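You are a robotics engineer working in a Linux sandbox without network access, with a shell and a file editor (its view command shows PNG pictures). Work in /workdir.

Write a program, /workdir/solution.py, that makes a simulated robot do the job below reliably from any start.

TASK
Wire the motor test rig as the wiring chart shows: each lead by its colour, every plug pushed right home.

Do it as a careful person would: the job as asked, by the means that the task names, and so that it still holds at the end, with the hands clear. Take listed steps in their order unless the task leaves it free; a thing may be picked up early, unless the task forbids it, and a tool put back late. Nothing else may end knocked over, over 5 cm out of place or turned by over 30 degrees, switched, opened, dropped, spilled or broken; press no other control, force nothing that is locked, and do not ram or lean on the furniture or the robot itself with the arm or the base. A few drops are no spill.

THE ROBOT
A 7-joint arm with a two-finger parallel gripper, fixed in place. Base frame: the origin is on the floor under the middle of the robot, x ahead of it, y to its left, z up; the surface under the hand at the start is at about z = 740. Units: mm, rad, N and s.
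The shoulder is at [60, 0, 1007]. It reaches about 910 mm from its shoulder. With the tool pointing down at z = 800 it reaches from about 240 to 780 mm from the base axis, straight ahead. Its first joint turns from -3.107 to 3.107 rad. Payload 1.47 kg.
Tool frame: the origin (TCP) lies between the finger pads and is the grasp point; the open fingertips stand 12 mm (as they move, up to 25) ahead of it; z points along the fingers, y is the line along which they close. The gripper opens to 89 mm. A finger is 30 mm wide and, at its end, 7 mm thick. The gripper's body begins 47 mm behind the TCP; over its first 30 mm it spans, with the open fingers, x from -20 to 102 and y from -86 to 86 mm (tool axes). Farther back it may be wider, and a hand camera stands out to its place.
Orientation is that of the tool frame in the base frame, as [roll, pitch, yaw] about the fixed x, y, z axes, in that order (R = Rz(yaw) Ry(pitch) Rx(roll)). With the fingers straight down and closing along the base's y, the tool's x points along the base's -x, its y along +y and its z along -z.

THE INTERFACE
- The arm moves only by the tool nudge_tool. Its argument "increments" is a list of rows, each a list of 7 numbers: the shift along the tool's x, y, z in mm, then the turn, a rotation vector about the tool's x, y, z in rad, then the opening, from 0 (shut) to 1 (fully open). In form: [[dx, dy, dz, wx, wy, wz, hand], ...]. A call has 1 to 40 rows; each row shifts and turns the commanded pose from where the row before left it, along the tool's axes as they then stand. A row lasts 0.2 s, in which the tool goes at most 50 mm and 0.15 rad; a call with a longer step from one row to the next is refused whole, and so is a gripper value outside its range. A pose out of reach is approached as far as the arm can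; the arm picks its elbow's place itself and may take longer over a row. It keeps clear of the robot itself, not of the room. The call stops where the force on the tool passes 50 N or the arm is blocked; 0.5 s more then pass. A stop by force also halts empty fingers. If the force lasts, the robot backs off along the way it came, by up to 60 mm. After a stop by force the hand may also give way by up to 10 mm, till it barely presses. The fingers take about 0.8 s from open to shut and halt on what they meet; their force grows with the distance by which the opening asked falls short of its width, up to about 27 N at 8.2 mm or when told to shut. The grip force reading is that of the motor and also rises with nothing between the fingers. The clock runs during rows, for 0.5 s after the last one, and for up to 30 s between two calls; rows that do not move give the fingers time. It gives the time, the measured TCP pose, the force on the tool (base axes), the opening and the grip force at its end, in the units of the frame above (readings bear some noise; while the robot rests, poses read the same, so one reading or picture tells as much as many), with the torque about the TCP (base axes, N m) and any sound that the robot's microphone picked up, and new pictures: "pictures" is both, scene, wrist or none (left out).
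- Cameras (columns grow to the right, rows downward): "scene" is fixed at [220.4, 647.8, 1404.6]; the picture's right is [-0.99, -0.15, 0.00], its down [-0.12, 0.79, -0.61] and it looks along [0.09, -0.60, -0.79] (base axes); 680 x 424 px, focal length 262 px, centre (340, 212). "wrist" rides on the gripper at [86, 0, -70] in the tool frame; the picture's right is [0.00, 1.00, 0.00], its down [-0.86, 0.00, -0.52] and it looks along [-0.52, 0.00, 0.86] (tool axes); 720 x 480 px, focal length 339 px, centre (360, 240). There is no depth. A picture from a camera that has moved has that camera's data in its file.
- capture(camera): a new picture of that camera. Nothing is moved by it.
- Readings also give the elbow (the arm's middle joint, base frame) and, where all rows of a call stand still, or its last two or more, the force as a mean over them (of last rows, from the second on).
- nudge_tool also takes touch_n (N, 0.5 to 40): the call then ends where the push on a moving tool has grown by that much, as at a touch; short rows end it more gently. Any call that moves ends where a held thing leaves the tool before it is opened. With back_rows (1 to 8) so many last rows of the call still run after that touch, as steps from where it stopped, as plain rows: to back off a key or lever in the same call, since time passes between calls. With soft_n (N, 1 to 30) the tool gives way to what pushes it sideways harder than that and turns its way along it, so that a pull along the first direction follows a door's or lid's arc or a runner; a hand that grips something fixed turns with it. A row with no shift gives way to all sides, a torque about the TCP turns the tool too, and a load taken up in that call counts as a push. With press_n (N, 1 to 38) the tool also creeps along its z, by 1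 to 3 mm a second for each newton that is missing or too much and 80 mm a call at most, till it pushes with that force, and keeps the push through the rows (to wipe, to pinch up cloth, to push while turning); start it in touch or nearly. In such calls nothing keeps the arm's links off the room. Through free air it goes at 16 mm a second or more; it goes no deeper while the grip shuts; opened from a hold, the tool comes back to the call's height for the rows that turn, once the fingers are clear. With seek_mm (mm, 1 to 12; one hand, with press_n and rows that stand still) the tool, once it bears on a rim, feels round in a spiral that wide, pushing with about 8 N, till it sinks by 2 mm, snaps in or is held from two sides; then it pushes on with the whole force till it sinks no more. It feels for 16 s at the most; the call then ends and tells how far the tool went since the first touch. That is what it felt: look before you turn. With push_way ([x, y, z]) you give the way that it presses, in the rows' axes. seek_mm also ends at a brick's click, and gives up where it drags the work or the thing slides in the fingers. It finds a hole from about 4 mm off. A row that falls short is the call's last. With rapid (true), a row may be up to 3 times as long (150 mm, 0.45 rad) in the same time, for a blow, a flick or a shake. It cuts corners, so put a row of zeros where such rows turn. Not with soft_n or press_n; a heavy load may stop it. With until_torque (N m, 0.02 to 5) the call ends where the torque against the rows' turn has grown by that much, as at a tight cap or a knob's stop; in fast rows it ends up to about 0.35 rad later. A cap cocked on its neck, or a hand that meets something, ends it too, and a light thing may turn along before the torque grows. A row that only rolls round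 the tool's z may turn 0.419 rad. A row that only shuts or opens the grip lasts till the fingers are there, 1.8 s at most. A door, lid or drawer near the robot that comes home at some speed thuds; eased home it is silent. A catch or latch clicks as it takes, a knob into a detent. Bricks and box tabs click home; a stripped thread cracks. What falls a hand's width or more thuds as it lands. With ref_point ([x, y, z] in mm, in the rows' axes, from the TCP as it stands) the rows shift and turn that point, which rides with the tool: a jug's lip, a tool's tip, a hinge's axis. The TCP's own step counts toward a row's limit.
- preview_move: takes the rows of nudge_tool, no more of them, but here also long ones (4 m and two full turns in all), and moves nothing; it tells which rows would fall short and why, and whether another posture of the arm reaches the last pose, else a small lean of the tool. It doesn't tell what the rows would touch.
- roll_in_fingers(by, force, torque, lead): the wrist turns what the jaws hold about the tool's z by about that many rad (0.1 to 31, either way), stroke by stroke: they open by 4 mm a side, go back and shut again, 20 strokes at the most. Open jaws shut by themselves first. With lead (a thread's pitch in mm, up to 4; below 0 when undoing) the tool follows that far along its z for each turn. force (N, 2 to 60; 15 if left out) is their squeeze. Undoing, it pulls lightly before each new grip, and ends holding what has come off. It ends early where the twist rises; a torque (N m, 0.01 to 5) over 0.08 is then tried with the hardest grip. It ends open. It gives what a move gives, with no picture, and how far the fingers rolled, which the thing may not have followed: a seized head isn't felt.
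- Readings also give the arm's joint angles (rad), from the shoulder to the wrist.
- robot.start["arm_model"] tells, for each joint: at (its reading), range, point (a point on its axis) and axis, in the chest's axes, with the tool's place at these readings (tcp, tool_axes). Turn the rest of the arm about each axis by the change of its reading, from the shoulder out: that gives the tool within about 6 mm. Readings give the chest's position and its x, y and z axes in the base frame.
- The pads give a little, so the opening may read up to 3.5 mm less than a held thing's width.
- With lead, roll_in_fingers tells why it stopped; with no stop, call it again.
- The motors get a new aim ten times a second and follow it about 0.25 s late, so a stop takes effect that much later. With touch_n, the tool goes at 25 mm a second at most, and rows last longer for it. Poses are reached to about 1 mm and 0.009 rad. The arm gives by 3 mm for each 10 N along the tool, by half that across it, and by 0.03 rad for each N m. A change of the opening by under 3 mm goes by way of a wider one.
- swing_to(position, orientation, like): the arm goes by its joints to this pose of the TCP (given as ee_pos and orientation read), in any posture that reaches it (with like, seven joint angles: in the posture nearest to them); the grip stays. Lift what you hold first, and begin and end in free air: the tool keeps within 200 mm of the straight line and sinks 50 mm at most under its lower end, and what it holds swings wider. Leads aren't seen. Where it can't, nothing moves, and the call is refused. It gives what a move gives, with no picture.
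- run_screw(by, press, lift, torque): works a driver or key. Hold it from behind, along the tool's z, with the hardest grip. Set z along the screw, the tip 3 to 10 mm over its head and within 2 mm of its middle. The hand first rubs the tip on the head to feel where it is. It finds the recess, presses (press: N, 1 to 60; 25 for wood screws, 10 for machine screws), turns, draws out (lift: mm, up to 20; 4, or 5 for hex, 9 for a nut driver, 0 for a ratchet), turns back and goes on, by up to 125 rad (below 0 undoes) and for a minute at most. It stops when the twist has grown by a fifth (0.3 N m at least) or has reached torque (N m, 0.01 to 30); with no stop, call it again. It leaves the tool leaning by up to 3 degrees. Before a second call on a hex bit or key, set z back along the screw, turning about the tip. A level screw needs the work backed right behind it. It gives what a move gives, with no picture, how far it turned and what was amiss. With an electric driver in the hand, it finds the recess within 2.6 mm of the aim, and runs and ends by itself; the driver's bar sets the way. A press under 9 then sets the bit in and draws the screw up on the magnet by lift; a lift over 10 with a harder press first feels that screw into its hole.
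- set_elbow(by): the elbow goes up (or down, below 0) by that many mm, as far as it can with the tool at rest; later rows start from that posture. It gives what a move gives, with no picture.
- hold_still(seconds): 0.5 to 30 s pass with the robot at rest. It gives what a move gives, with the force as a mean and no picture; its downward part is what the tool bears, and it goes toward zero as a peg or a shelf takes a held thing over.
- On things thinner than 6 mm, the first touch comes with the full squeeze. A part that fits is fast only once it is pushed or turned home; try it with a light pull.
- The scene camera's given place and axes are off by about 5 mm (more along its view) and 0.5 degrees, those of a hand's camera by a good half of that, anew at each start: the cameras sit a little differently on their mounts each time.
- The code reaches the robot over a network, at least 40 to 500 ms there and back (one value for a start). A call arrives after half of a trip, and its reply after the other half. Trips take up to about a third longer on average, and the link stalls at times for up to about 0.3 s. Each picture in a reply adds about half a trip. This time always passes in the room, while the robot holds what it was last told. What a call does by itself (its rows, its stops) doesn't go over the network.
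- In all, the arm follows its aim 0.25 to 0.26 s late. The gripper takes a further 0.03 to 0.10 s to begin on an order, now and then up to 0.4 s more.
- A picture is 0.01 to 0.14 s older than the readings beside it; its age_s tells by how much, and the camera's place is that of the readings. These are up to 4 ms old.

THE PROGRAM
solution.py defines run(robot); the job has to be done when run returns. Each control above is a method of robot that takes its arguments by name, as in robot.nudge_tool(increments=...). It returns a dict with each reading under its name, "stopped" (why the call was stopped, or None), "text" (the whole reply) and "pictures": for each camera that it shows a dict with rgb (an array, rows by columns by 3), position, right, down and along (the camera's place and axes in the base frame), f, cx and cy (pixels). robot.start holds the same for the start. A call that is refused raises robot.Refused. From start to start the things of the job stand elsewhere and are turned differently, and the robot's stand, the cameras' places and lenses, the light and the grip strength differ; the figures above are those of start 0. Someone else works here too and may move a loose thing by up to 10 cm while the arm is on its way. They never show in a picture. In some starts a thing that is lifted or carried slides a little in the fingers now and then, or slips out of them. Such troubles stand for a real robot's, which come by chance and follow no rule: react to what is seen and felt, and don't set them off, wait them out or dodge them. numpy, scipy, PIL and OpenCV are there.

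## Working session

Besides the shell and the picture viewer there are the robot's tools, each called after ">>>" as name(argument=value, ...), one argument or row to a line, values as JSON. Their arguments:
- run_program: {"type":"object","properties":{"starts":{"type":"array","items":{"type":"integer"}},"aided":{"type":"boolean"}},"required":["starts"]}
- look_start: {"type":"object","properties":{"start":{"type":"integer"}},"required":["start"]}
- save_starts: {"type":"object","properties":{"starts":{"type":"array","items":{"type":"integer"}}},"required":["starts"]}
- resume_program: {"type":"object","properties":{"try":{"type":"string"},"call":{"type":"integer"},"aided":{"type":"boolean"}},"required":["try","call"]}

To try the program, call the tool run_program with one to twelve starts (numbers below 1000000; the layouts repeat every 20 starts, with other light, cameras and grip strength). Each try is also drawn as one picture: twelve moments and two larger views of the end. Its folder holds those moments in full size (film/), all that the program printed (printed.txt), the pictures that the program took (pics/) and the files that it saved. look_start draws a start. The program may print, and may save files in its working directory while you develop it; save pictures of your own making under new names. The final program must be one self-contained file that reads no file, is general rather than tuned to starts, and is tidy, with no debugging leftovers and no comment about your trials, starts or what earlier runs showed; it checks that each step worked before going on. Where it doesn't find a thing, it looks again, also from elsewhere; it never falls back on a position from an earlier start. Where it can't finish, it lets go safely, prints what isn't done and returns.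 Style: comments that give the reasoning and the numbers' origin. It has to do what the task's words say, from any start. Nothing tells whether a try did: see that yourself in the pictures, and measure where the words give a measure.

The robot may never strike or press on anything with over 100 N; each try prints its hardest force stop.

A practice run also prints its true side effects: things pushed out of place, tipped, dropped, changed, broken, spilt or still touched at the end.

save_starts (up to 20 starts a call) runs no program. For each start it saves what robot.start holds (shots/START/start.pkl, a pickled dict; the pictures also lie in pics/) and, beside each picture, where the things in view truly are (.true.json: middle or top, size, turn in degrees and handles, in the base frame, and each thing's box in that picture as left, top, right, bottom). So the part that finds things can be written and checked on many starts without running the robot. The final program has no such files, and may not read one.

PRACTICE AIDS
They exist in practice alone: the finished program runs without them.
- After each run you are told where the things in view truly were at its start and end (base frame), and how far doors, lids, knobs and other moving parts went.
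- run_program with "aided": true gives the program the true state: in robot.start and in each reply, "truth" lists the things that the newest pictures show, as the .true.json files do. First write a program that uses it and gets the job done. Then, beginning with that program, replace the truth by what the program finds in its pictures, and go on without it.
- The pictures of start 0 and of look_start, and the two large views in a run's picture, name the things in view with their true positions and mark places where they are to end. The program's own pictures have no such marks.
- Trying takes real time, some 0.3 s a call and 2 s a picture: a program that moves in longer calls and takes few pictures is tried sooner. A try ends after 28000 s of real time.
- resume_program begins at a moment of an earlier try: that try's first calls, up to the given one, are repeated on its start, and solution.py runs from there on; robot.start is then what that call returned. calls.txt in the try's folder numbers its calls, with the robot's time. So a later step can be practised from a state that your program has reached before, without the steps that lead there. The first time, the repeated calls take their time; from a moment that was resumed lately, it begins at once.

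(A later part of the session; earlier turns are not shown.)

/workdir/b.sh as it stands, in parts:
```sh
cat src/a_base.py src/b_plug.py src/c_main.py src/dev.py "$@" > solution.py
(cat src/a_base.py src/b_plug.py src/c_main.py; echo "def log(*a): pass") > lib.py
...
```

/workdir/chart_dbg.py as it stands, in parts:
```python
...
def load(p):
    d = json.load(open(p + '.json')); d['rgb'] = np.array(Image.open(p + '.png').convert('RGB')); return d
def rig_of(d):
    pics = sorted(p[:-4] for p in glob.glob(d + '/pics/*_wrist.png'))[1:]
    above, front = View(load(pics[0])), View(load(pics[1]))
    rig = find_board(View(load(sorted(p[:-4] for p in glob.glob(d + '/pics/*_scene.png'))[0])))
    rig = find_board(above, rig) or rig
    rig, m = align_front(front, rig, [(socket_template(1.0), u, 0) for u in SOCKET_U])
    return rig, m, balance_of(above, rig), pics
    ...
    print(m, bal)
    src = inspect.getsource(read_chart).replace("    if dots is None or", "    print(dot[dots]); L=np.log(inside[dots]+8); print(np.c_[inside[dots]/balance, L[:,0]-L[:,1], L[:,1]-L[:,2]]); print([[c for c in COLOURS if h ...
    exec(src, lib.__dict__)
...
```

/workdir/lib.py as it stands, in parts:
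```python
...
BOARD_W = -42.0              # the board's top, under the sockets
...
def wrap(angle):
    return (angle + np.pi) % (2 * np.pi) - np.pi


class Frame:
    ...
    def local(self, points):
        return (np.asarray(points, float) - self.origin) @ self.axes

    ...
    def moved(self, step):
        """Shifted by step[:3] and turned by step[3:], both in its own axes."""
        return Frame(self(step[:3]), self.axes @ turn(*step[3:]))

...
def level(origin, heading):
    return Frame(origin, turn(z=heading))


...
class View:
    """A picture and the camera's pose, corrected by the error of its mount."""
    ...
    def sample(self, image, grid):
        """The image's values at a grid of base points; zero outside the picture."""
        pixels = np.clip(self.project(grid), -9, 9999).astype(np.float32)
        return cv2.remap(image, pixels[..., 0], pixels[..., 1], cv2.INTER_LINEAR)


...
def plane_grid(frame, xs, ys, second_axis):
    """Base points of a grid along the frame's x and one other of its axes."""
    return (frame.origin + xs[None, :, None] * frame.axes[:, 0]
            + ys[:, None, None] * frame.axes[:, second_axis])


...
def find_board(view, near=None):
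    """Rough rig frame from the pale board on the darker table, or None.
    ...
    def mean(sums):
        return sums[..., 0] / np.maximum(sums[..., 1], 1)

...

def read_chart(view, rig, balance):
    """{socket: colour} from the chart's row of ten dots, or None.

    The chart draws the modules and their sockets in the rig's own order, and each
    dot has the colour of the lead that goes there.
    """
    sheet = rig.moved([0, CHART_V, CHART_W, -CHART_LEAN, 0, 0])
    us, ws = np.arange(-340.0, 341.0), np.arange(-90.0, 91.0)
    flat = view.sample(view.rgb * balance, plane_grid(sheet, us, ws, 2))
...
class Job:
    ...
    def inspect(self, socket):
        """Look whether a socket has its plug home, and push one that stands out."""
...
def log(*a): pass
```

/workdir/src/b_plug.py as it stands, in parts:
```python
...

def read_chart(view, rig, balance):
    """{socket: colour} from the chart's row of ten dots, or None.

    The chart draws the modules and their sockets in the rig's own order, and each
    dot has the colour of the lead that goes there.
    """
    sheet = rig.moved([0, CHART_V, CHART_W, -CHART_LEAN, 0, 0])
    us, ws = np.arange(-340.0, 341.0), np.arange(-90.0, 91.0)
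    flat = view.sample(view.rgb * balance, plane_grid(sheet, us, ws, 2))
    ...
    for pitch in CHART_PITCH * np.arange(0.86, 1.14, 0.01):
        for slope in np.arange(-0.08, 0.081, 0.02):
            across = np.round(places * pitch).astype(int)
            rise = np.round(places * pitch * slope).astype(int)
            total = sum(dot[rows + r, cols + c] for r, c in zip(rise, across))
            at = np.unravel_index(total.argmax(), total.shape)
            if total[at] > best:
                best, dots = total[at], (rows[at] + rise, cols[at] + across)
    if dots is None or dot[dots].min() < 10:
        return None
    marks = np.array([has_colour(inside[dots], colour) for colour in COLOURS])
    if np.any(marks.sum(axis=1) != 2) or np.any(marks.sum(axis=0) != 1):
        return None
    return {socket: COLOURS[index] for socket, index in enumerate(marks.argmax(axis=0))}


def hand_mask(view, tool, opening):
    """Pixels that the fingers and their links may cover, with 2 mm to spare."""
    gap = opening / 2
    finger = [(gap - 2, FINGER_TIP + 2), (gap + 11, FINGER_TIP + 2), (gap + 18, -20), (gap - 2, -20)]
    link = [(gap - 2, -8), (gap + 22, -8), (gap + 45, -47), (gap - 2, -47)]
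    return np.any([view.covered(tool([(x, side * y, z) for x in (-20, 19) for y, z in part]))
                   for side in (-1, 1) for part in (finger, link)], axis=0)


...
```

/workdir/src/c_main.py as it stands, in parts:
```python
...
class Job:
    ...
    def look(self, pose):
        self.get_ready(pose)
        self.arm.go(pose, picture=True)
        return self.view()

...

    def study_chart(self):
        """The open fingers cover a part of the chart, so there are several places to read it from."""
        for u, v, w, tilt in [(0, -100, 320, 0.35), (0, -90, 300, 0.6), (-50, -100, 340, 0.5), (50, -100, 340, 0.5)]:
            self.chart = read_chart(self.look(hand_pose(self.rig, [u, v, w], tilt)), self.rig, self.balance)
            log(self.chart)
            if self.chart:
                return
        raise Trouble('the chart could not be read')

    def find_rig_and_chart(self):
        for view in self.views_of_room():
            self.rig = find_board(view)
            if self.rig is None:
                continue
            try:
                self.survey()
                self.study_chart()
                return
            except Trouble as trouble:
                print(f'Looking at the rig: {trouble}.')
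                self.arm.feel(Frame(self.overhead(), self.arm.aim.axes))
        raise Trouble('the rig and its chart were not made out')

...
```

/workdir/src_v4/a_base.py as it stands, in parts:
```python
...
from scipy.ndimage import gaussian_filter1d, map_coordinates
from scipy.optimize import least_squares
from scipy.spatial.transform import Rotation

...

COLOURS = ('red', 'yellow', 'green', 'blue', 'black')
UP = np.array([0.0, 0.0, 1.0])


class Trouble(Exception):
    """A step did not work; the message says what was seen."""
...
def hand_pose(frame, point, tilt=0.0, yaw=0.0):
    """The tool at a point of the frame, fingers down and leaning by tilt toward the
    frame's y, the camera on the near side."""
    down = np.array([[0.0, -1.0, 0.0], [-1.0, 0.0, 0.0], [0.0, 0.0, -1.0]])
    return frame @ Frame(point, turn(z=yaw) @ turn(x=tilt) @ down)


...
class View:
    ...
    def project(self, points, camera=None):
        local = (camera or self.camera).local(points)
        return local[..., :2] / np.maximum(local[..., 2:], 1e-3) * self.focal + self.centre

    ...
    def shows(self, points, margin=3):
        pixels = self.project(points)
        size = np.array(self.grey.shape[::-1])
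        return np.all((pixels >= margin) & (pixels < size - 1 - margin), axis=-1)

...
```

```bash
cd /workdir && ls shots | wc -l; ls shots/0 shots/0/pics; python3 -c "
import json;d=json.load(open('shots/0/pics/000_scene.true.json'));print(type(d));print(str(d)[:900])"
```

```text
120
shots/0:
pics
start.pkl

shots/0/pics:
000_scene.json
000_scene.png
000_scene.true.json
000_wrist.json
000_wrist.png
000_wrist.true.json
<class 'dict'>
{'time_s': 0.0, 'things': [{'name': 'red test lead', 'centre': [150.0, 425.0, 755.0], 'corners': [[99.0, 413.0, 754.0], [146.0, 369.0, 754.0], [223.0, 454.0, 758.0], [178.0, 499.0, 758.0]], 'top_z': 758.0, 'box': [354, 282, 406, 333]}, {'name': 'red test plug', 'centre': [195.0, 516.0, 758.0], 'size': [12.0, 12.0, 52.0], 'yaw': -45.0, 'tilt': 90, 'foot_top_z': [752.0, 764.0], 'box': [354, 332, 372, 349]}, {'name': 'red test plug', 'centre': [240.0, 471.0, 758.0], 'size': [12.0, 12.0, 52.0], 'yaw': -45.0, 'tilt': 90, 'foot_top_z': [752.0, 764.0], 'box': [336, 310, 355, 324]}, {'name': 'yellow test lead', 'centre': [54.0, 521.0, 755.0], 'corners': [[0.0, 513.0, 754.0], [42.0, 469.0, 754.0], [128.0, 549.0, 758.0], [83.0, 595.0, 758.0]], 'top_z': 758.0, 'box': [393, 328, 452, 391]}, {'name': 'yellow test plug', 'centre': [100.0, 612.0, 758.0], 'size': [12.0, 12.0, 52.0], 'yaw': -45.0, 'tilt'
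```

```bash
cd /workdir && cat > light.py <<'EOF'
"""top view of the board + chart in each saved scene picture; brightness spread"""
import sys, json, glob, os, pickle, numpy as np, cv2
from PIL import Image, ImageDraw
from lib import *
def load(p):
    d = json.load(open(p + '.json')); d['rgb'] = np.array(Image.open(p + '.png').convert('RGB')); return d
def true_rig(s):
    T=[t for c in ('scene','wrist') for t in json.load(open(f'shots/{s}/pics/000_{c}.true.json'))['things']]
    b=[t for t in T if t['name']=='black test lead']; p=[t for t in T if 'plug' in t['name']]
    if not b or not p: return None
    h=np.radians(p[0]['yaw'])
    f=level([*b[0]['centre'][:2],794],h)
    return level(f([0,185,0]),h)
if __name__=='__main__':
    R=[]
    for s in sorted(os.listdir('shots'),key=int):
        rig=true_rig(s)
        if rig is None: continue
        v=View(load(f'shots/{s}/pics/000_scene'))
        g=plane_grid(rig.moved([0,0,BOARD_W,0,0,0]),np.arange(-340,340,2.),np.arange(-225,-20,2.),1)
        top=v.sample(v.rgb,g)
        L=np.log(top+8); wood=(L[...,1]-L[...,2]>0.2)&(L[...,1]-L[...,2]<0.75)&(L[...,0]-L[...,1]>0.03)&(L[...,0]-L[...,1]<0.5)
        wood=cv2.erode(wood.astype(np.uint8),np.ones((7,7)))>0
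        if wood.sum()<500: print(s,'nowood');continue
        G=top[...,1][wood]
        R.append((np.percentile(G,99)/np.median(G),np.percentile(G,99),np.median(G),np.percentile(G,3),s,top))
    for key,name in ((0,'ratio'),(1,'peak')):
        R.sort(key=lambda r:-r[key])
        print(name,[(r[4],round(r[0],2),int(r[1]),int(r[2])) for r in R[:12]])
        W=Image.new('RGB',(340*4,103*6))
        for i,r in enumerate(R[:24]):
            im=Image.fromarray(r[5].astype(np.uint8)); ImageDraw.Draw(im).text((2,2),r[4],fill=(0,0,255)); W.paste(im,((i%4)*340,(i//4)*103))
        W.save(f'/tmp/{name}.png')
    R.sort(key=lambda r:r[2]); print('dark',[(r[4],int(r[2]),int(r[3])) for r in R[:8]], len(R))
EOF
python3 light.py
```

```text
ratio [('6138', np.float32(1.53), 223, 145), ('6179', np.float32(1.42), 227, 160), ('4', np.float32(1.38), 150, 108), ('42', np.float32(1.38), 183, 133), ('17', np.float32(1.33), 171, 128), ('19', np.float32(1.33), 144, 108), ('64', np.float32(1.32), 147, 112), ('49', np.float32(1.32), 167, 127), ('12', np.float32(1.31), 156, 119), ('43', np.float32(1.3), 155, 118), ('65', np.float32(1.3), 149, 114), ('92', np.float32(1.3), 138, 106)]
peak [('6179', np.float32(1.42), 227, 160), ('6138', np.float32(1.53), 223, 145), ('4618', np.float32(1.28), 220, 172), ('89', np.float32(1.14), 205, 181), ('25', np.float32(1.22), 204, 167), ('67', np.float32(1.16), 201, 174), ('6078', np.float32(1.17), 198, 170), ('6059', np.float32(1.18), 197, 167), ('22', np.float32(1.21), 189, 155), ('95', np.float32(1.23), 183, 149), ('26', np.float32(1.2), 183, 153), ('42', np.float32(1.38), 183, 133)]
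dark [('98', 89, 65), ('41', 93, 73), ('86', 93, 73), ('84', 95, 78), ('75', 96, 72), ('56', 99, 73), ('54', 100, 76), ('30', 100, 78)] 120
```

View /tmp/ratio.png

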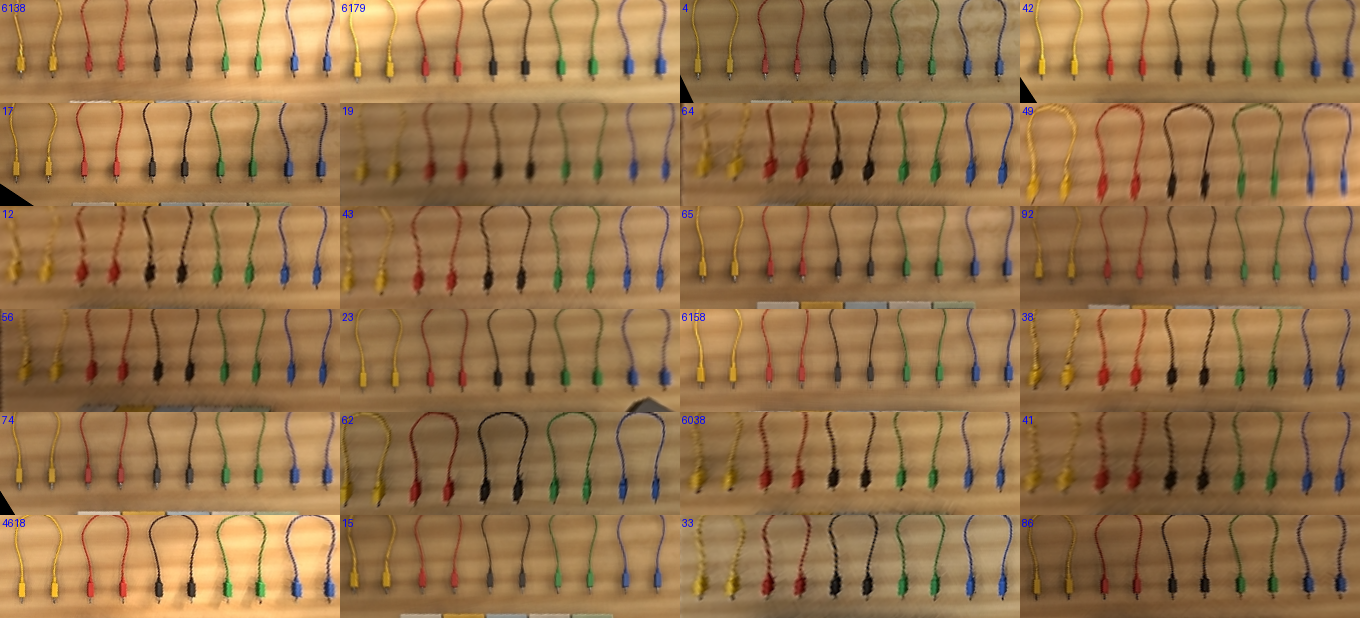

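>>> save_starts(
  starts=[7018,7038,7058,7078,7098,7118,7138,7158,7178,7198,7019,7039,7059,7079,7099,7119,7139,7159,7179,7199],
)

```text
shots/7018: start.pkl, pics/000_scene.true.json, pics/000_wrist.true.json
shots/7038: start.pkl, pics/000_scene.true.json, pics/000_wrist.true.json
shots/7058: start.pkl, pics/000_scene.true.json, pics/000_wrist.true.json
shots/7078: start.pkl, pics/000_scene.true.json, pics/000_wrist.true.json
shots/7098: start.pkl, pics/000_scene.true.json, pics/000_wrist.true.json
shots/7118: start.pkl, pics/000_scene.true.json, pics/000_wrist.true.json
shots/7138: start.pkl, pics/000_scene.true.json, pics/000_wrist.true.json
shots/7158: start.pkl, pics/000_scene.true.json, pics/000_wrist.true.json
shots/7178: start.pkl, pics/000_scene.true.json, pics/000_wrist.true.json
shots/7198: start.pkl, pics/000_scene.true.json, pics/000_wrist.true.json
shots/7019: start.pkl, pics/000_scene.true.json, pics/000_wrist.true.json
shots/7039: start.pkl, pics/000_scene.true.json, pics/000_wrist.true.json
shots/7059: start.pkl, pics/000_scene.true.json, pics/000_wrist.true.json
shots/7079: start.pkl, pics/000_scene.true.json, pics/000_wrist.true.json
shots/7099: start.pkl, pics/000_scene.true.json, pics/000_wrist.true.json
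shots/7119: start.pkl, pics/000_scene.true.json, pics/000_wrist.true.json
shots/7139: start.pkl, pics/000_scene.true.json, pics/000_wrist.true.json
shots/7159: start.pkl, pics/000_scene.true.json, pics/000_wrist.true.json
shots/7179: start.pkl, pics/000_scene.true.json, pics/000_wrist.true.json
shots/7199: start.pkl, pics/000_scene.true.json, pics/000_wrist.true.json
```

>>> save_starts(
  starts=[7218,7238,7258,7278,7298,7318,7338,7358,7378,7398,7219,7239,7259,7279,7299,7319,7339,7359,7379,7399],
)

```text
shots/7218: start.pkl, pics/000_scene.true.json, pics/000_wrist.true.json
shots/7238: start.pkl, pics/000_scene.true.json, pics/000_wrist.true.json
shots/7258: start.pkl, pics/000_scene.true.json, pics/000_wrist.true.json
shots/7278: start.pkl, pics/000_scene.true.json, pics/000_wrist.true.json
shots/7298: start.pkl, pics/000_scene.true.json, pics/000_wrist.true.json
shots/7318: start.pkl, pics/000_scene.true.json, pics/000_wrist.true.json
shots/7338: start.pkl, pics/000_scene.true.json, pics/000_wrist.true.json
shots/7358: start.pkl, pics/000_scene.true.json, pics/000_wrist.true.json
shots/7378: start.pkl, pics/000_scene.true.json, pics/000_wrist.true.json
shots/7398: start.pkl, pics/000_scene.true.json, pics/000_wrist.true.json
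shots/7219: start.pkl, pics/000_scene.true.json, pics/000_wrist.true.json
shots/7239: start.pkl, pics/000_scene.true.json, pics/000_wrist.true.json
shots/7259: start.pkl, pics/000_scene.true.json, pics/000_wrist.true.json
shots/7279: start.pkl, pics/000_scene.true.json, pics/000_wrist.true.json
shots/7299: start.pkl, pics/000_scene.true.json, pics/000_wrist.true.json
shots/7319: start.pkl, pics/000_scene.true.json, pics/000_wrist.true.json
shots/7339: start.pkl, pics/000_scene.true.json, pics/000_wrist.true.json
shots/7359: start.pkl, pics/000_scene.true.json, pics/000_wrist.true.json
shots/7379: start.pkl, pics/000_scene.true.json, pics/000_wrist.true.json
shots/7399: start.pkl, pics/000_scene.true.json, pics/000_wrist.true.json
```

>>> save_starts(
  starts=[8000,8001,8002,8003,8004,8005,8006,8007,8008,8009,8010,8011,8012,8013,8014,8015,8016,8017,8022,8029],
)

```text
shots/8000: start.pkl, pics/000_scene.true.json, pics/000_wrist.true.json
shots/8001: start.pkl, pics/000_scene.true.json, pics/000_wrist.true.json
shots/8002: start.pkl, pics/000_scene.true.json, pics/000_wrist.true.json
shots/8003: start.pkl, pics/000_scene.true.json, pics/000_wrist.true.json
shots/8004: start.pkl, pics/000_scene.true.json, pics/000_wrist.true.json
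shots/8005: start.pkl, pics/000_scene.true.json, pics/000_wrist.true.json
shots/8006: start.pkl, pics/000_scene.true.json, pics/000_wrist.true.json
shots/8007: start.pkl, pics/000_scene.true.json, pics/000_wrist.true.json
shots/8008: start.pkl, pics/000_scene.true.json, pics/000_wrist.true.json
shots/8009: start.pkl, pics/000_scene.true.json, pics/000_wrist.true.json
shots/8010: start.pkl, pics/000_scene.true.json, pics/000_wrist.true.json
shots/8011: start.pkl, pics/000_scene.true.json, pics/000_wrist.true.json
shots/8012: start.pkl, pics/000_scene.true.json, pics/000_wrist.true.json
shots/8013: start.pkl, pics/000_scene.true.json, pics/000_wrist.true.json
shots/8014: start.pkl, pics/000_scene.true.json, pics/000_wrist.true.json
shots/8015: start.pkl, pics/000_scene.true.json, pics/000_wrist.true.json
shots/8016: start.pkl, pics/000_scene.true.json, pics/000_wrist.true.json
shots/8017: start.pkl, pics/000_scene.true.json, pics/000_wrist.true.json
shots/8022: start.pkl, pics/000_scene.true.json, pics/000_wrist.true.json
shots/8029: start.pkl, pics/000_scene.true.json, pics/000_wrist.true.json
```

>>> save_starts(
  starts=[8100,8101,8102,8103,8104,8105,8106,8107,8108,8109,8110,8111,8112,8113,8114,8115,8116,8117,8125,8127],
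)

```text
shots/8100: start.pkl, pics/000_scene.true.json, pics/000_wrist.true.json
shots/8101: start.pkl, pics/000_scene.true.json, pics/000_wrist.true.json
shots/8102: start.pkl, pics/000_scene.true.json, pics/000_wrist.true.json
shots/8103: start.pkl, pics/000_scene.true.json, pics/000_wrist.true.json
shots/8104: start.pkl, pics/000_scene.true.json, pics/000_wrist.true.json
shots/8105: start.pkl, pics/000_scene.true.json, pics/000_wrist.true.json
shots/8106: start.pkl, pics/000_scene.true.json, pics/000_wrist.true.json
shots/8107: start.pkl, pics/000_scene.true.json, pics/000_wrist.true.json
shots/8108: start.pkl, pics/000_scene.true.json, pics/000_wrist.true.json
shots/8109: start.pkl, pics/000_scene.true.json, pics/000_wrist.true.json
shots/8110: start.pkl, pics/000_scene.true.json, pics/000_wrist.true.json
shots/8111: start.pkl, pics/000_scene.true.json, pics/000_wrist.true.json
shots/8112: start.pkl, pics/000_scene.true.json, pics/000_wrist.true.json
shots/8113: start.pkl, pics/000_scene.true.json, pics/000_wrist.true.json
shots/8114: start.pkl, pics/000_scene.true.json, pics/000_wrist.true.json
shots/8115: start.pkl, pics/000_scene.true.json, pics/000_wrist.true.json
shots/8116: start.pkl, pics/000_scene.true.json, pics/000_wrist.true.json
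shots/8117: start.pkl, pics/000_scene.true.json, pics/000_wrist.true.json
shots/8125: start.pkl, pics/000_scene.true.json, pics/000_wrist.true.json
shots/8127: start.pkl, pics/000_scene.true.json, pics/000_wrist.true.json
```

>>> save_starts(
  starts=[8200,8201,8202,8203,8204,8205,8206,8207,8208,8209,8210,8211,8212,8213,8214,8215,8216,8217,8222,8224],
)

```text
shots/8200: start.pkl, pics/000_scene.true.json, pics/000_wrist.true.json
shots/8201: start.pkl, pics/000_scene.true.json, pics/000_wrist.true.json
shots/8202: start.pkl, pics/000_scene.true.json, pics/000_wrist.true.json
shots/8203: start.pkl, pics/000_scene.true.json, pics/000_wrist.true.json
shots/8204: start.pkl, pics/000_scene.true.json, pics/000_wrist.true.json
shots/8205: start.pkl, pics/000_scene.true.json, pics/000_wrist.true.json
shots/8206: start.pkl, pics/000_scene.true.json, pics/000_wrist.true.json
shots/8207: start.pkl, pics/000_scene.true.json, pics/000_wrist.true.json
shots/8208: start.pkl, pics/000_scene.true.json, pics/000_wrist.true.json
shots/8209: start.pkl, pics/000_scene.true.json, pics/000_wrist.true.json
shots/8210: start.pkl, pics/000_scene.true.json, pics/000_wrist.true.json
shots/8211: start.pkl, pics/000_scene.true.json, pics/000_wrist.true.json
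shots/8212: start.pkl, pics/000_scene.true.json, pics/000_wrist.true.json
shots/8213: start.pkl, pics/000_scene.true.json, pics/000_wrist.true.json
shots/8214: start.pkl, pics/000_scene.true.json, pics/000_wrist.true.json
shots/8215: start.pkl, pics/000_scene.true.json, pics/000_wrist.true.json
shots/8216: start.pkl, pics/000_scene.true.json, pics/000_wrist.true.json
shots/8217: start.pkl, pics/000_scene.true.json, pics/000_wrist.true.json
shots/8222: start.pkl, pics/000_scene.true.json, pics/000_wrist.true.json
shots/8224: start.pkl, pics/000_scene.true.json, pics/000_wrist.true.json
```

```bash
cd /workdir && sed -i 's/round(r\[0\],2)/round(float(r[0]),2)/' light.py && cat >> light.py <<'EOF'
    # find_board from the scene picture on every saved start
    bad=[]
    for s in sorted(os.listdir('shots'),key=int):
        if int(s)<100: continue
        t=true_rig(s); r=find_board(View(load(f'shots/{s}/pics/000_scene')))
        if r is None: bad.append((s,None)); continue
        e=t.local(r.origin); a=np.degrees(wrap(r.heading-t.heading))
        if np.hypot(*e[:2])>45 or abs(a)>6: bad.append((s,e[:2].round().tolist(),round(a)))
    print(bad)
EOF
python3 light.py
```

```text
ratio [('6138', 1.53, 223, 145), ('8210', 1.5, 179, 119), ('7059', 1.5, 101, 67), ('6179', 1.42, 227, 160), ('4', 1.38, 150, 108), ('7218', 1.38, 175, 127), ('42', 1.38, 183, 133), ('8108', 1.35, 139, 102), ('17', 1.33, 171, 128), ('19', 1.33, 144, 108), ('7359', 1.32, 171, 129), ('64', 1.32, 147, 112)]
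peak [('7358', 1.17, 237, 202), ('6179', 1.42, 227, 160), ('6138', 1.53, 223, 145), ('4618', 1.28, 220, 172), ('89', 1.14, 205, 181), ('25', 1.22, 204, 167), ('67', 1.16, 201, 174), ('6078', 1.17, 198, 170), ('8010', 1.27, 198, 155), ('6059', 1.18, 197, 167), ('22', 1.21, 189, 155), ('7098', 1.17, 188, 160)]
dark [('8125', 51, 40), ('7059', 67, 45), ('7338', 81, 65), ('8016', 83, 56), ('8200', 88, 64), ('98', 89, 65), ('8215', 91, 73), ('7298', 92, 68)] 220
[('8016', [55.0, -26.0], -1), ('8209', [13.0, -41.0], -6)]
```

View /tmp/peak.png

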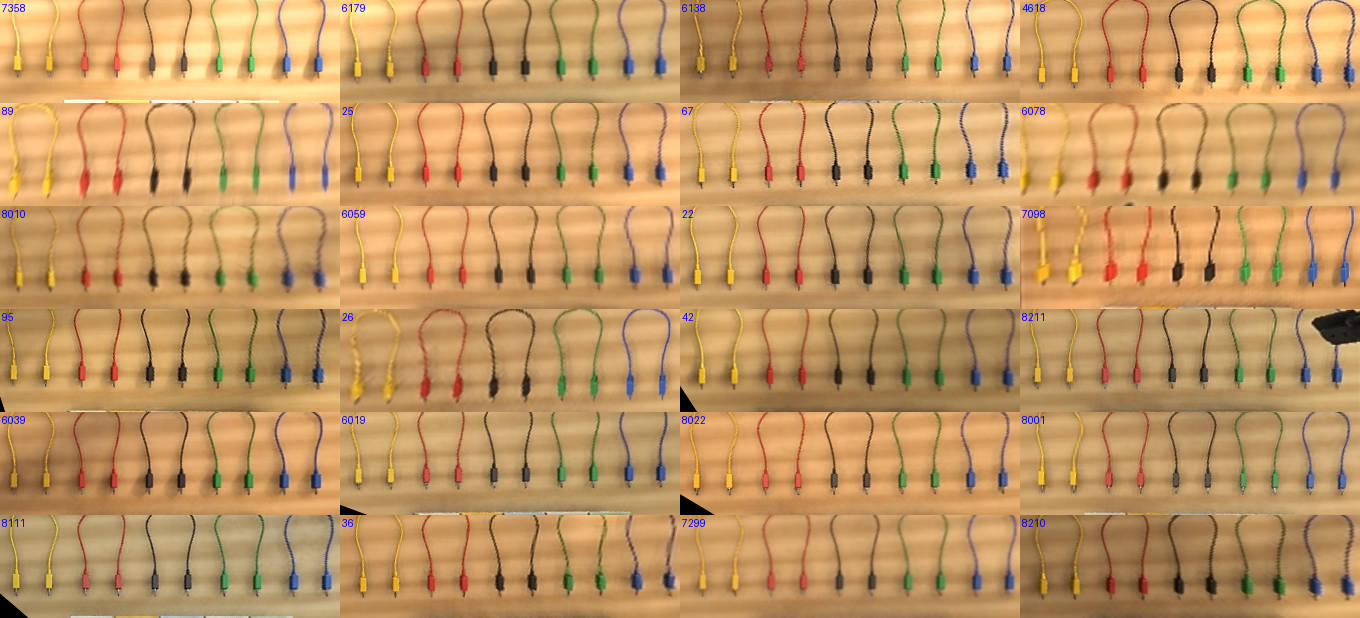

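```bash
cd /workdir && cat > chart_ink.py <<'EOF'
import sys, glob, inspect, pickle, lib
from chart_dbg import *
src = inspect.getsource(read_chart).split("    if dots is None or")[0] + "    return inside[dots], dot[dots]\n"
exec(src.replace('def read_chart','def dots_of'), lib.__dict__)
from multiprocessing import Pool
def one(d):
    try:
        rig, m, bal, pics = rig_of(d)
    except Exception as e:
        return d, None
    out=[]
    for p in pics[3:9]:
        v=View(load(p)); l=rig.local(v.camera.origin)
        if l[2]>290 and p!=pics[0]:
            out.append((p,)+lib.dots_of(v,rig,bal))
    return d,(rig.origin,rig.axes,bal,out)
if __name__=='__main__':
    D=sorted(glob.glob('runs/019_*')+glob.glob('runs/026_*')+glob.glob('runs/021_*')+glob.glob('runs/022_*')+glob.glob('runs/025_*')+glob.glob('runs/01[2-8]_*'))
    with Pool(8) as P: R=dict(P.map(one,D))
    pickle.dump(R,open('chart_ink.pkl','wb'))
    A=[];Sc=[]
    for d,r in R.items():
        if not r: print(d,'none'); continue
        for p,c,s in r[3][:1]: A.append(c); Sc.append(s.min())
    A=np.array(A); L=np.log(A+8); F=np.stack([L[...,0]-L[...,1],L[...,1]-L[...,2],L.max(-1)],-1)
    print(len(A),'min dot',np.sort(Sc)[:12])
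    for i in range(10): print(i,np.median(A[:,i],0),np.percentile(F[:,i],[0,50,100],axis=0).T.round(2).tolist())
EOF
nproc; time python3 chart_ink.py
```

```text
2
72 min dot [ 0. 70. 70. 70. 70. 70. 70. 70. 70. 70. 70. 70.]
0 [203.25 155.1   30.17] [[0.08, 0.26, 0.29], [0.11, 1.45, 1.6], [5.18, 5.35, 5.56]]
1 [169.88  49.93  40.76] [[0.27, 1.13, 1.19], [0.14, 0.17, 0.28], [4.48, 5.18, 5.51]]
2 [171.53  49.12  39.14] [[0.28, 1.15, 1.22], [0.15, 0.18, 0.27], [4.33, 5.19, 5.52]]
3 [45.79 40.69 36.6 ] [[0.03, 0.09, 0.26], [0.04, 0.08, 0.25], [3.74, 3.99, 4.54]]
4 [203.11 154.76  29.23] [[0.06, 0.26, 0.28], [0.25, 1.49, 1.67], [4.28, 5.35, 5.57]]
5 [ 51.33 119.37  58.03] [[-0.86, -0.78, 0.11], [0.13, 0.66, 0.69], [4.47, 4.85, 5.36]]
6 [45.2  40.64 37.75] [[0.02, 0.08, 0.22], [0.04, 0.07, 0.13], [3.56, 3.97, 5.36]]
7 [ 49.91  77.23 132.84] [[-0.46, -0.39, 0.0], [-0.55, -0.5, 0.0], [2.08, 4.95, 5.25]]
8 [ 52.59 117.45  57.56] [[-0.78, -0.72, 0.0], [0.0, 0.64, 0.68], [2.08, 4.83, 5.07]]
9 [ 50.61  77.24 129.31] [[-0.43, -0.38, 0.0], [-0.51, -0.47, 0.0], [2.08, 4.92, 5.09]]
real	3m38.264s
user	7m0.467s
sys	0m4.946s
```

```bash
cd /workdir && python3 - <<'EOF'
import pickle, numpy as np
from scipy.optimize import linear_sum_assignment
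R=pickle.load(open('chart_ink.pkl','rb'))
INK=np.array([(170,50,40),(203,155,30),(52,118,58),(50,77,131),(45,41,37)],float)
TRUE=[1,0,0,4,1,2,4,3,2,3]
D=[(d,p,c,s,r[2]) for d,r in R.items() if r for p,c,s in r[3]]
print([(p,s.min()) for d,p,c,s,b in D if s.min()<69])
D=[x for x in D if x[3].min()>25]
rng=np.random.default_rng(0)
for k in (0.0,0.3,0.5,0.7,1.0):
    def tint(x):
        L=np.log(x+8); return L-k*L.mean(-1,keepdims=True)
    def read(c):
        C=((tint(c)[:,None]-tint(np.repeat(INK,2,0)))**2).sum(-1)
        i,j=linear_sum_assignment(C); a=j//2
        own=C[i,j]; M=C[:,j]; sw=M+M.T-own[:,None]-own[None]
        return list(a), sw[a[:,None]!=a[None]].min(), own.max()
    r=[read(c) for d,p,c,s,b in D]
    bad=0;N=0;ms=[]
    for d,p,c,s,b in D:
        for _ in range(40):
            g=np.exp(rng.uniform(np.log(0.45),np.log(2.4),(10,1)))
            cast=np.exp(rng.normal(0,0.07,3))
            x=np.clip(c/b*g*cast+45*np.maximum(g-1,0)*(c/b).max(1,keepdims=True)/200,0,253)*b
            a,m,o=read(x); N+=1; bad+=a!=TRUE; ms.append(m)
    print(k,'real ok',sum(a==TRUE for a,_,_ in r),len(r),'min margin %.2f worst %.2f'%(min(m for _,m,_ in r),max(o for *_,o in r)),'synthetic bad',bad,N,np.percentile(ms,[0.1,1]).round(2))
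EOF
```

```text
[('runs/016_start22/pics/027_wrist', np.float32(0.0)), ('runs/016_start22/pics/038_wrist', np.float32(44.35956)), ('runs/016_start22/pics/051_wrist', np.float32(0.0)), ('runs/016_start22/pics/056_wrist', np.float32(0.0)), ('runs/016_start22/pics/068_wrist', np.float32(0.0))]
0.0 real ok 73 74 min margin 0.13 worst 1.65 synthetic bad 1925 2960 [0. 0.]
0.3 real ok 73 74 min margin 0.06 worst 1.27 synthetic bad 982 2960 [0. 0.]
0.5 real ok 73 74 min margin 0.01 worst 1.86 synthetic bad 173 2960 [0.   0.01]
0.7 real ok 73 74 min margin 0.00 worst 1.61 synthetic bad 84 2960 [0.   0.03]
1.0 real ok 73 74 min margin 0.03 worst 1.45 synthetic bad 117 2960 [0.   0.02]
```

```bash
cd /workdir && python3 - <<'EOF'
import pickle, numpy as np, collections
from scipy.optimize import linear_sum_assignment
R=pickle.load(open('chart_ink.pkl','rb'))
INK=np.array([(170,50,40),(203,155,30),(52,118,58),(50,77,131),(45,41,37)],float)
TRUE=[1,0,0,4,1,2,4,3,2,3]
D=[(d,p,c,s,r[2]) for d,r in R.items() if r for p,c,s in r[3] if s.min()>50]
rng=np.random.default_rng(0)
for k in (0.6,0.7,0.8,0.9):
    def tint(x):
        L=np.log(x+8); return L-k*L.mean(-1,keepdims=True)
    def read(c):
        C=((tint(c)[:,None]-tint(np.repeat(INK,2,0)))**2).sum(-1)
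        i,j=linear_sum_assignment(C); a=j//2
        own=C[i,j]; M=C[:,j]; sw=M+M.T-own[:,None]-own[None]
        return list(a), sw[a[:,None]!=a[None]].min(), own.max()
    r=[read(c) for d,p,c,s,b in D]
    bad=collections.Counter();N=0;ms=[]
    for d,p,c,s,b in D:
        for _ in range(40):
            g=np.exp(rng.uniform(np.log(0.45),np.log(2.4),(10,1)))
            cast=np.exp(rng.normal(0,0.07,3))
            x=np.clip(c/b*g*cast+45*np.maximum(g-1,0)*(c/b).max(1,keepdims=True)/200,0,253)*b
            a,m,o=read(x); N+=1; ms.append(m)
            if a!=TRUE: bad[d[5:]]+=1
    print(k,'real ok',sum(a==TRUE for a,_,_ in r),len(r),'min margin %.2f worst %.2f'%(min(m for _,m,_ in r),max(o for *_,o in r)),'synthetic bad',dict(bad),N)
EOF
```

```text
0.6 real ok 73 73 min margin 0.73 worst 0.72 synthetic bad {'026_start4618': 39} 2920
0.7 real ok 73 73 min margin 0.74 worst 0.65 synthetic bad {'026_start4618': 41} 2920
0.8 real ok 73 73 min margin 0.69 worst 0.60 synthetic bad {'021_start36': 1, '026_start4618': 54} 2920
0.9 real ok 73 73 min margin 0.65 worst 0.57 synthetic bad {'014_start619': 2, '026_start4618': 67} 2920
```

```bash
cd /workdir && cp solution.py solution_v5_clean.py && python3 - <<'EOF'
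import re
a=open('src/a_base.py').read(); b=open('src/b_plug.py').read(); c=open('src/c_main.py').read()
a=a.replace("from scipy.optimize import least_squares\n","from scipy.optimize import least_squares, linear_sum_assignment\n")
a=a.replace("""COLOURS = ('red', 'yellow', 'green', 'blue', 'black')
""","""COLOURS = ('red', 'yellow', 'green', 'blue', 'black')
# The same five as the chart prints them: RGB in even light, balanced on the board.
INKS = np.array([(170, 50, 40), (203, 155, 30), (52, 118, 58), (50, 77, 131), (45, 41, 37)])
""")
old=b[b.index("    if dots is None or dot[dots].min() < 10:"):b.index("def hand_mask")]
b=b.replace(old,"""    if dots is None or dot[dots].min() < 35:       # a dot in plain view gets the full 70
        return None
    return match_inks(inside[dots])


""")
b=b.replace("def read_chart(view, rig, balance):",'''def match_inks(dots):
    """{socket: colour} that fits the ten dots' balanced colours best, each ink twice; None if in doubt.

    A patch of sun may bleach some of the dots, so they are weighed against each other,
    not against fixed limits, and brightness counts for a third of what hue does.
    """
    def tints(rgb):
        logs = np.log(rgb + 8.0)
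        return logs - 2 / 3 * logs.mean(axis=1, keepdims=True)

    cost = ((tints(dots)[:, None] - tints(INKS)) ** 2).sum(axis=2)
    inks = linear_sum_assignment(np.repeat(cost, 2, axis=1))[1] // 2
    loss = cost[:, inks] - cost[np.arange(len(dots)), inks][:, None]
    # To swap any two unlike dots costs 0.7 or more in a good picture.
    if (loss + loss.T)[inks[:, None] != inks].min() < 0.2:
        return None
    return {socket: COLOURS[ink] for socket, ink in enumerate(inks)}


def read_chart(view, rig, balance):''')
i=c.index("    def study_chart"); j=c.index("    def find_rig_and_chart")
print(c[i:j])
c=c[:i]+'''    def study_chart(self):
        """Read the chart from one place after another, till two readings agree."""
        readings = []
        for u, v, w, tilt in [(0, -100, 320, 0.35), (0, -90, 300, 0.6), (-50, -100, 340, 0.5), (50, -100, 340, 0.5)]:
            chart = read_chart(self.look(hand_pose(self.rig, [u, v, w], tilt)), self.rig, self.balance)
            if chart and chart in readings:
                self.chart = chart
                return
            readings.append(chart)
        raise Trouble('the chart could not be read')

'''+c[j:]
open('src/a_base.py','w').write(a); open('src/b_plug.py','w').write(b); open('src/c_main.py','w').write(c)
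EOF
sh b.sh; python3 final.py && python3 - <<'EOF'
import sys; sys.argv=['x']
from chart_dbg import *
rig,m,bal,pics=rig_of('runs/026_start4618')
for p in pics[6:10]: print(p, read_chart(View(load(p)),rig,bal))
EOF
cat > wl.py <<'EOF'
from light import *
R=[]
for s in sorted(os.listdir('shots'),key=int):
    rig=true_rig(s); v=View(load(f'shots/{s}/pics/000_wrist'))
    g=plane_grid(rig.moved([0,0,BOARD_W,0,0,0]),np.arange(-340,340,4.),np.arange(-225,-20,4.),1)
    ok=v.shows(g)&(v.camera.local(g)[...,2]>50)&(v.project(g)[...,1]<290)
    if ok.sum()<400: continue
    c=v.sample(v.rgb,g)[ok]; m=np.median(c,0)
    R.append((s,m.astype(int).tolist(),int(np.percentile(c[:,1],98))))
print(len(R))
for n,k in (('bright',lambda r:-r[2]),('dark',lambda r:r[1][1]),('warm',lambda r:-r[1][0]/r[1][2]),('cold',lambda r:r[1][0]/r[1][2])):
    print(n,sorted(R,key=k)[:5])
EOF
python3 wl.py
```

```text
    def study_chart(self):
        """The open fingers cover a part of the chart, so there are several places to read it from."""
        for u, v, w, tilt in [(0, -100, 320, 0.35), (0, -90, 300, 0.6), (-50, -100, 340, 0.5), (50, -100, 340, 0.5)]:
            self.chart = read_chart(self.look(hand_pose(self.rig, [u, v, w], tilt)), self.rig, self.balance)
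            log(self.chart)
            if self.chart:
                return
        raise Trouble('the chart could not be read')


1278 lines
runs/026_start4618/pics/025_wrist {0: 'yellow', 1: 'red', 2: 'red', 3: 'black', 4: 'yellow', 5: 'green', 6: 'black', 7: 'blue', 8: 'green', 9: 'blue'}
runs/026_start4618/pics/028_wrist {0: 'yellow', 1: 'red', 2: 'red', 3: 'black', 4: 'yellow', 5: 'green', 6: 'black', 7: 'blue', 8: 'green', 9: 'blue'}
runs/026_start4618/pics/030_wrist {0: 'yellow', 1: 'red', 2: 'red', 3: 'black', 4: 'yellow', 5: 'green', 6: 'black', 7: 'blue', 8: 'green', 9: 'blue'}
runs/026_start4618/pics/033_wrist {0: 'yellow', 1: 'red', 2: 'red', 3: 'black', 4: 'yellow', 5: 'green', 6: 'black', 7: 'blue', 8: 'green', 9: 'blue'}
220
bright [('7358', [254, 210, 135], 237), ('25', [238, 188, 124], 226), ('36', [230, 173, 105], 221), ('95', [225, 173, 108], 217), ('38', [211, 165, 104], 210)]
dark [('8003', [125, 90, 55], 110), ('7238', [133, 97, 57], 127), ('90', [133, 98, 59], 123), ('6038', [153, 99, 56], 123), ('7239', [136, 102, 63], 127)]
warm [('6038', [153, 99, 56], 123), ('20', [184, 130, 76], 159), ('73', [222, 154, 93], 184), ('86', [155, 110, 65], 137), ('6158', [175, 123, 74], 149)]
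cold [('22', [124, 120, 87], 149), ('8200', [162, 147, 105], 178), ('6', [171, 140, 98], 170), ('57', [153, 128, 87], 151), ('8012', [166, 135, 93], 156)]
```

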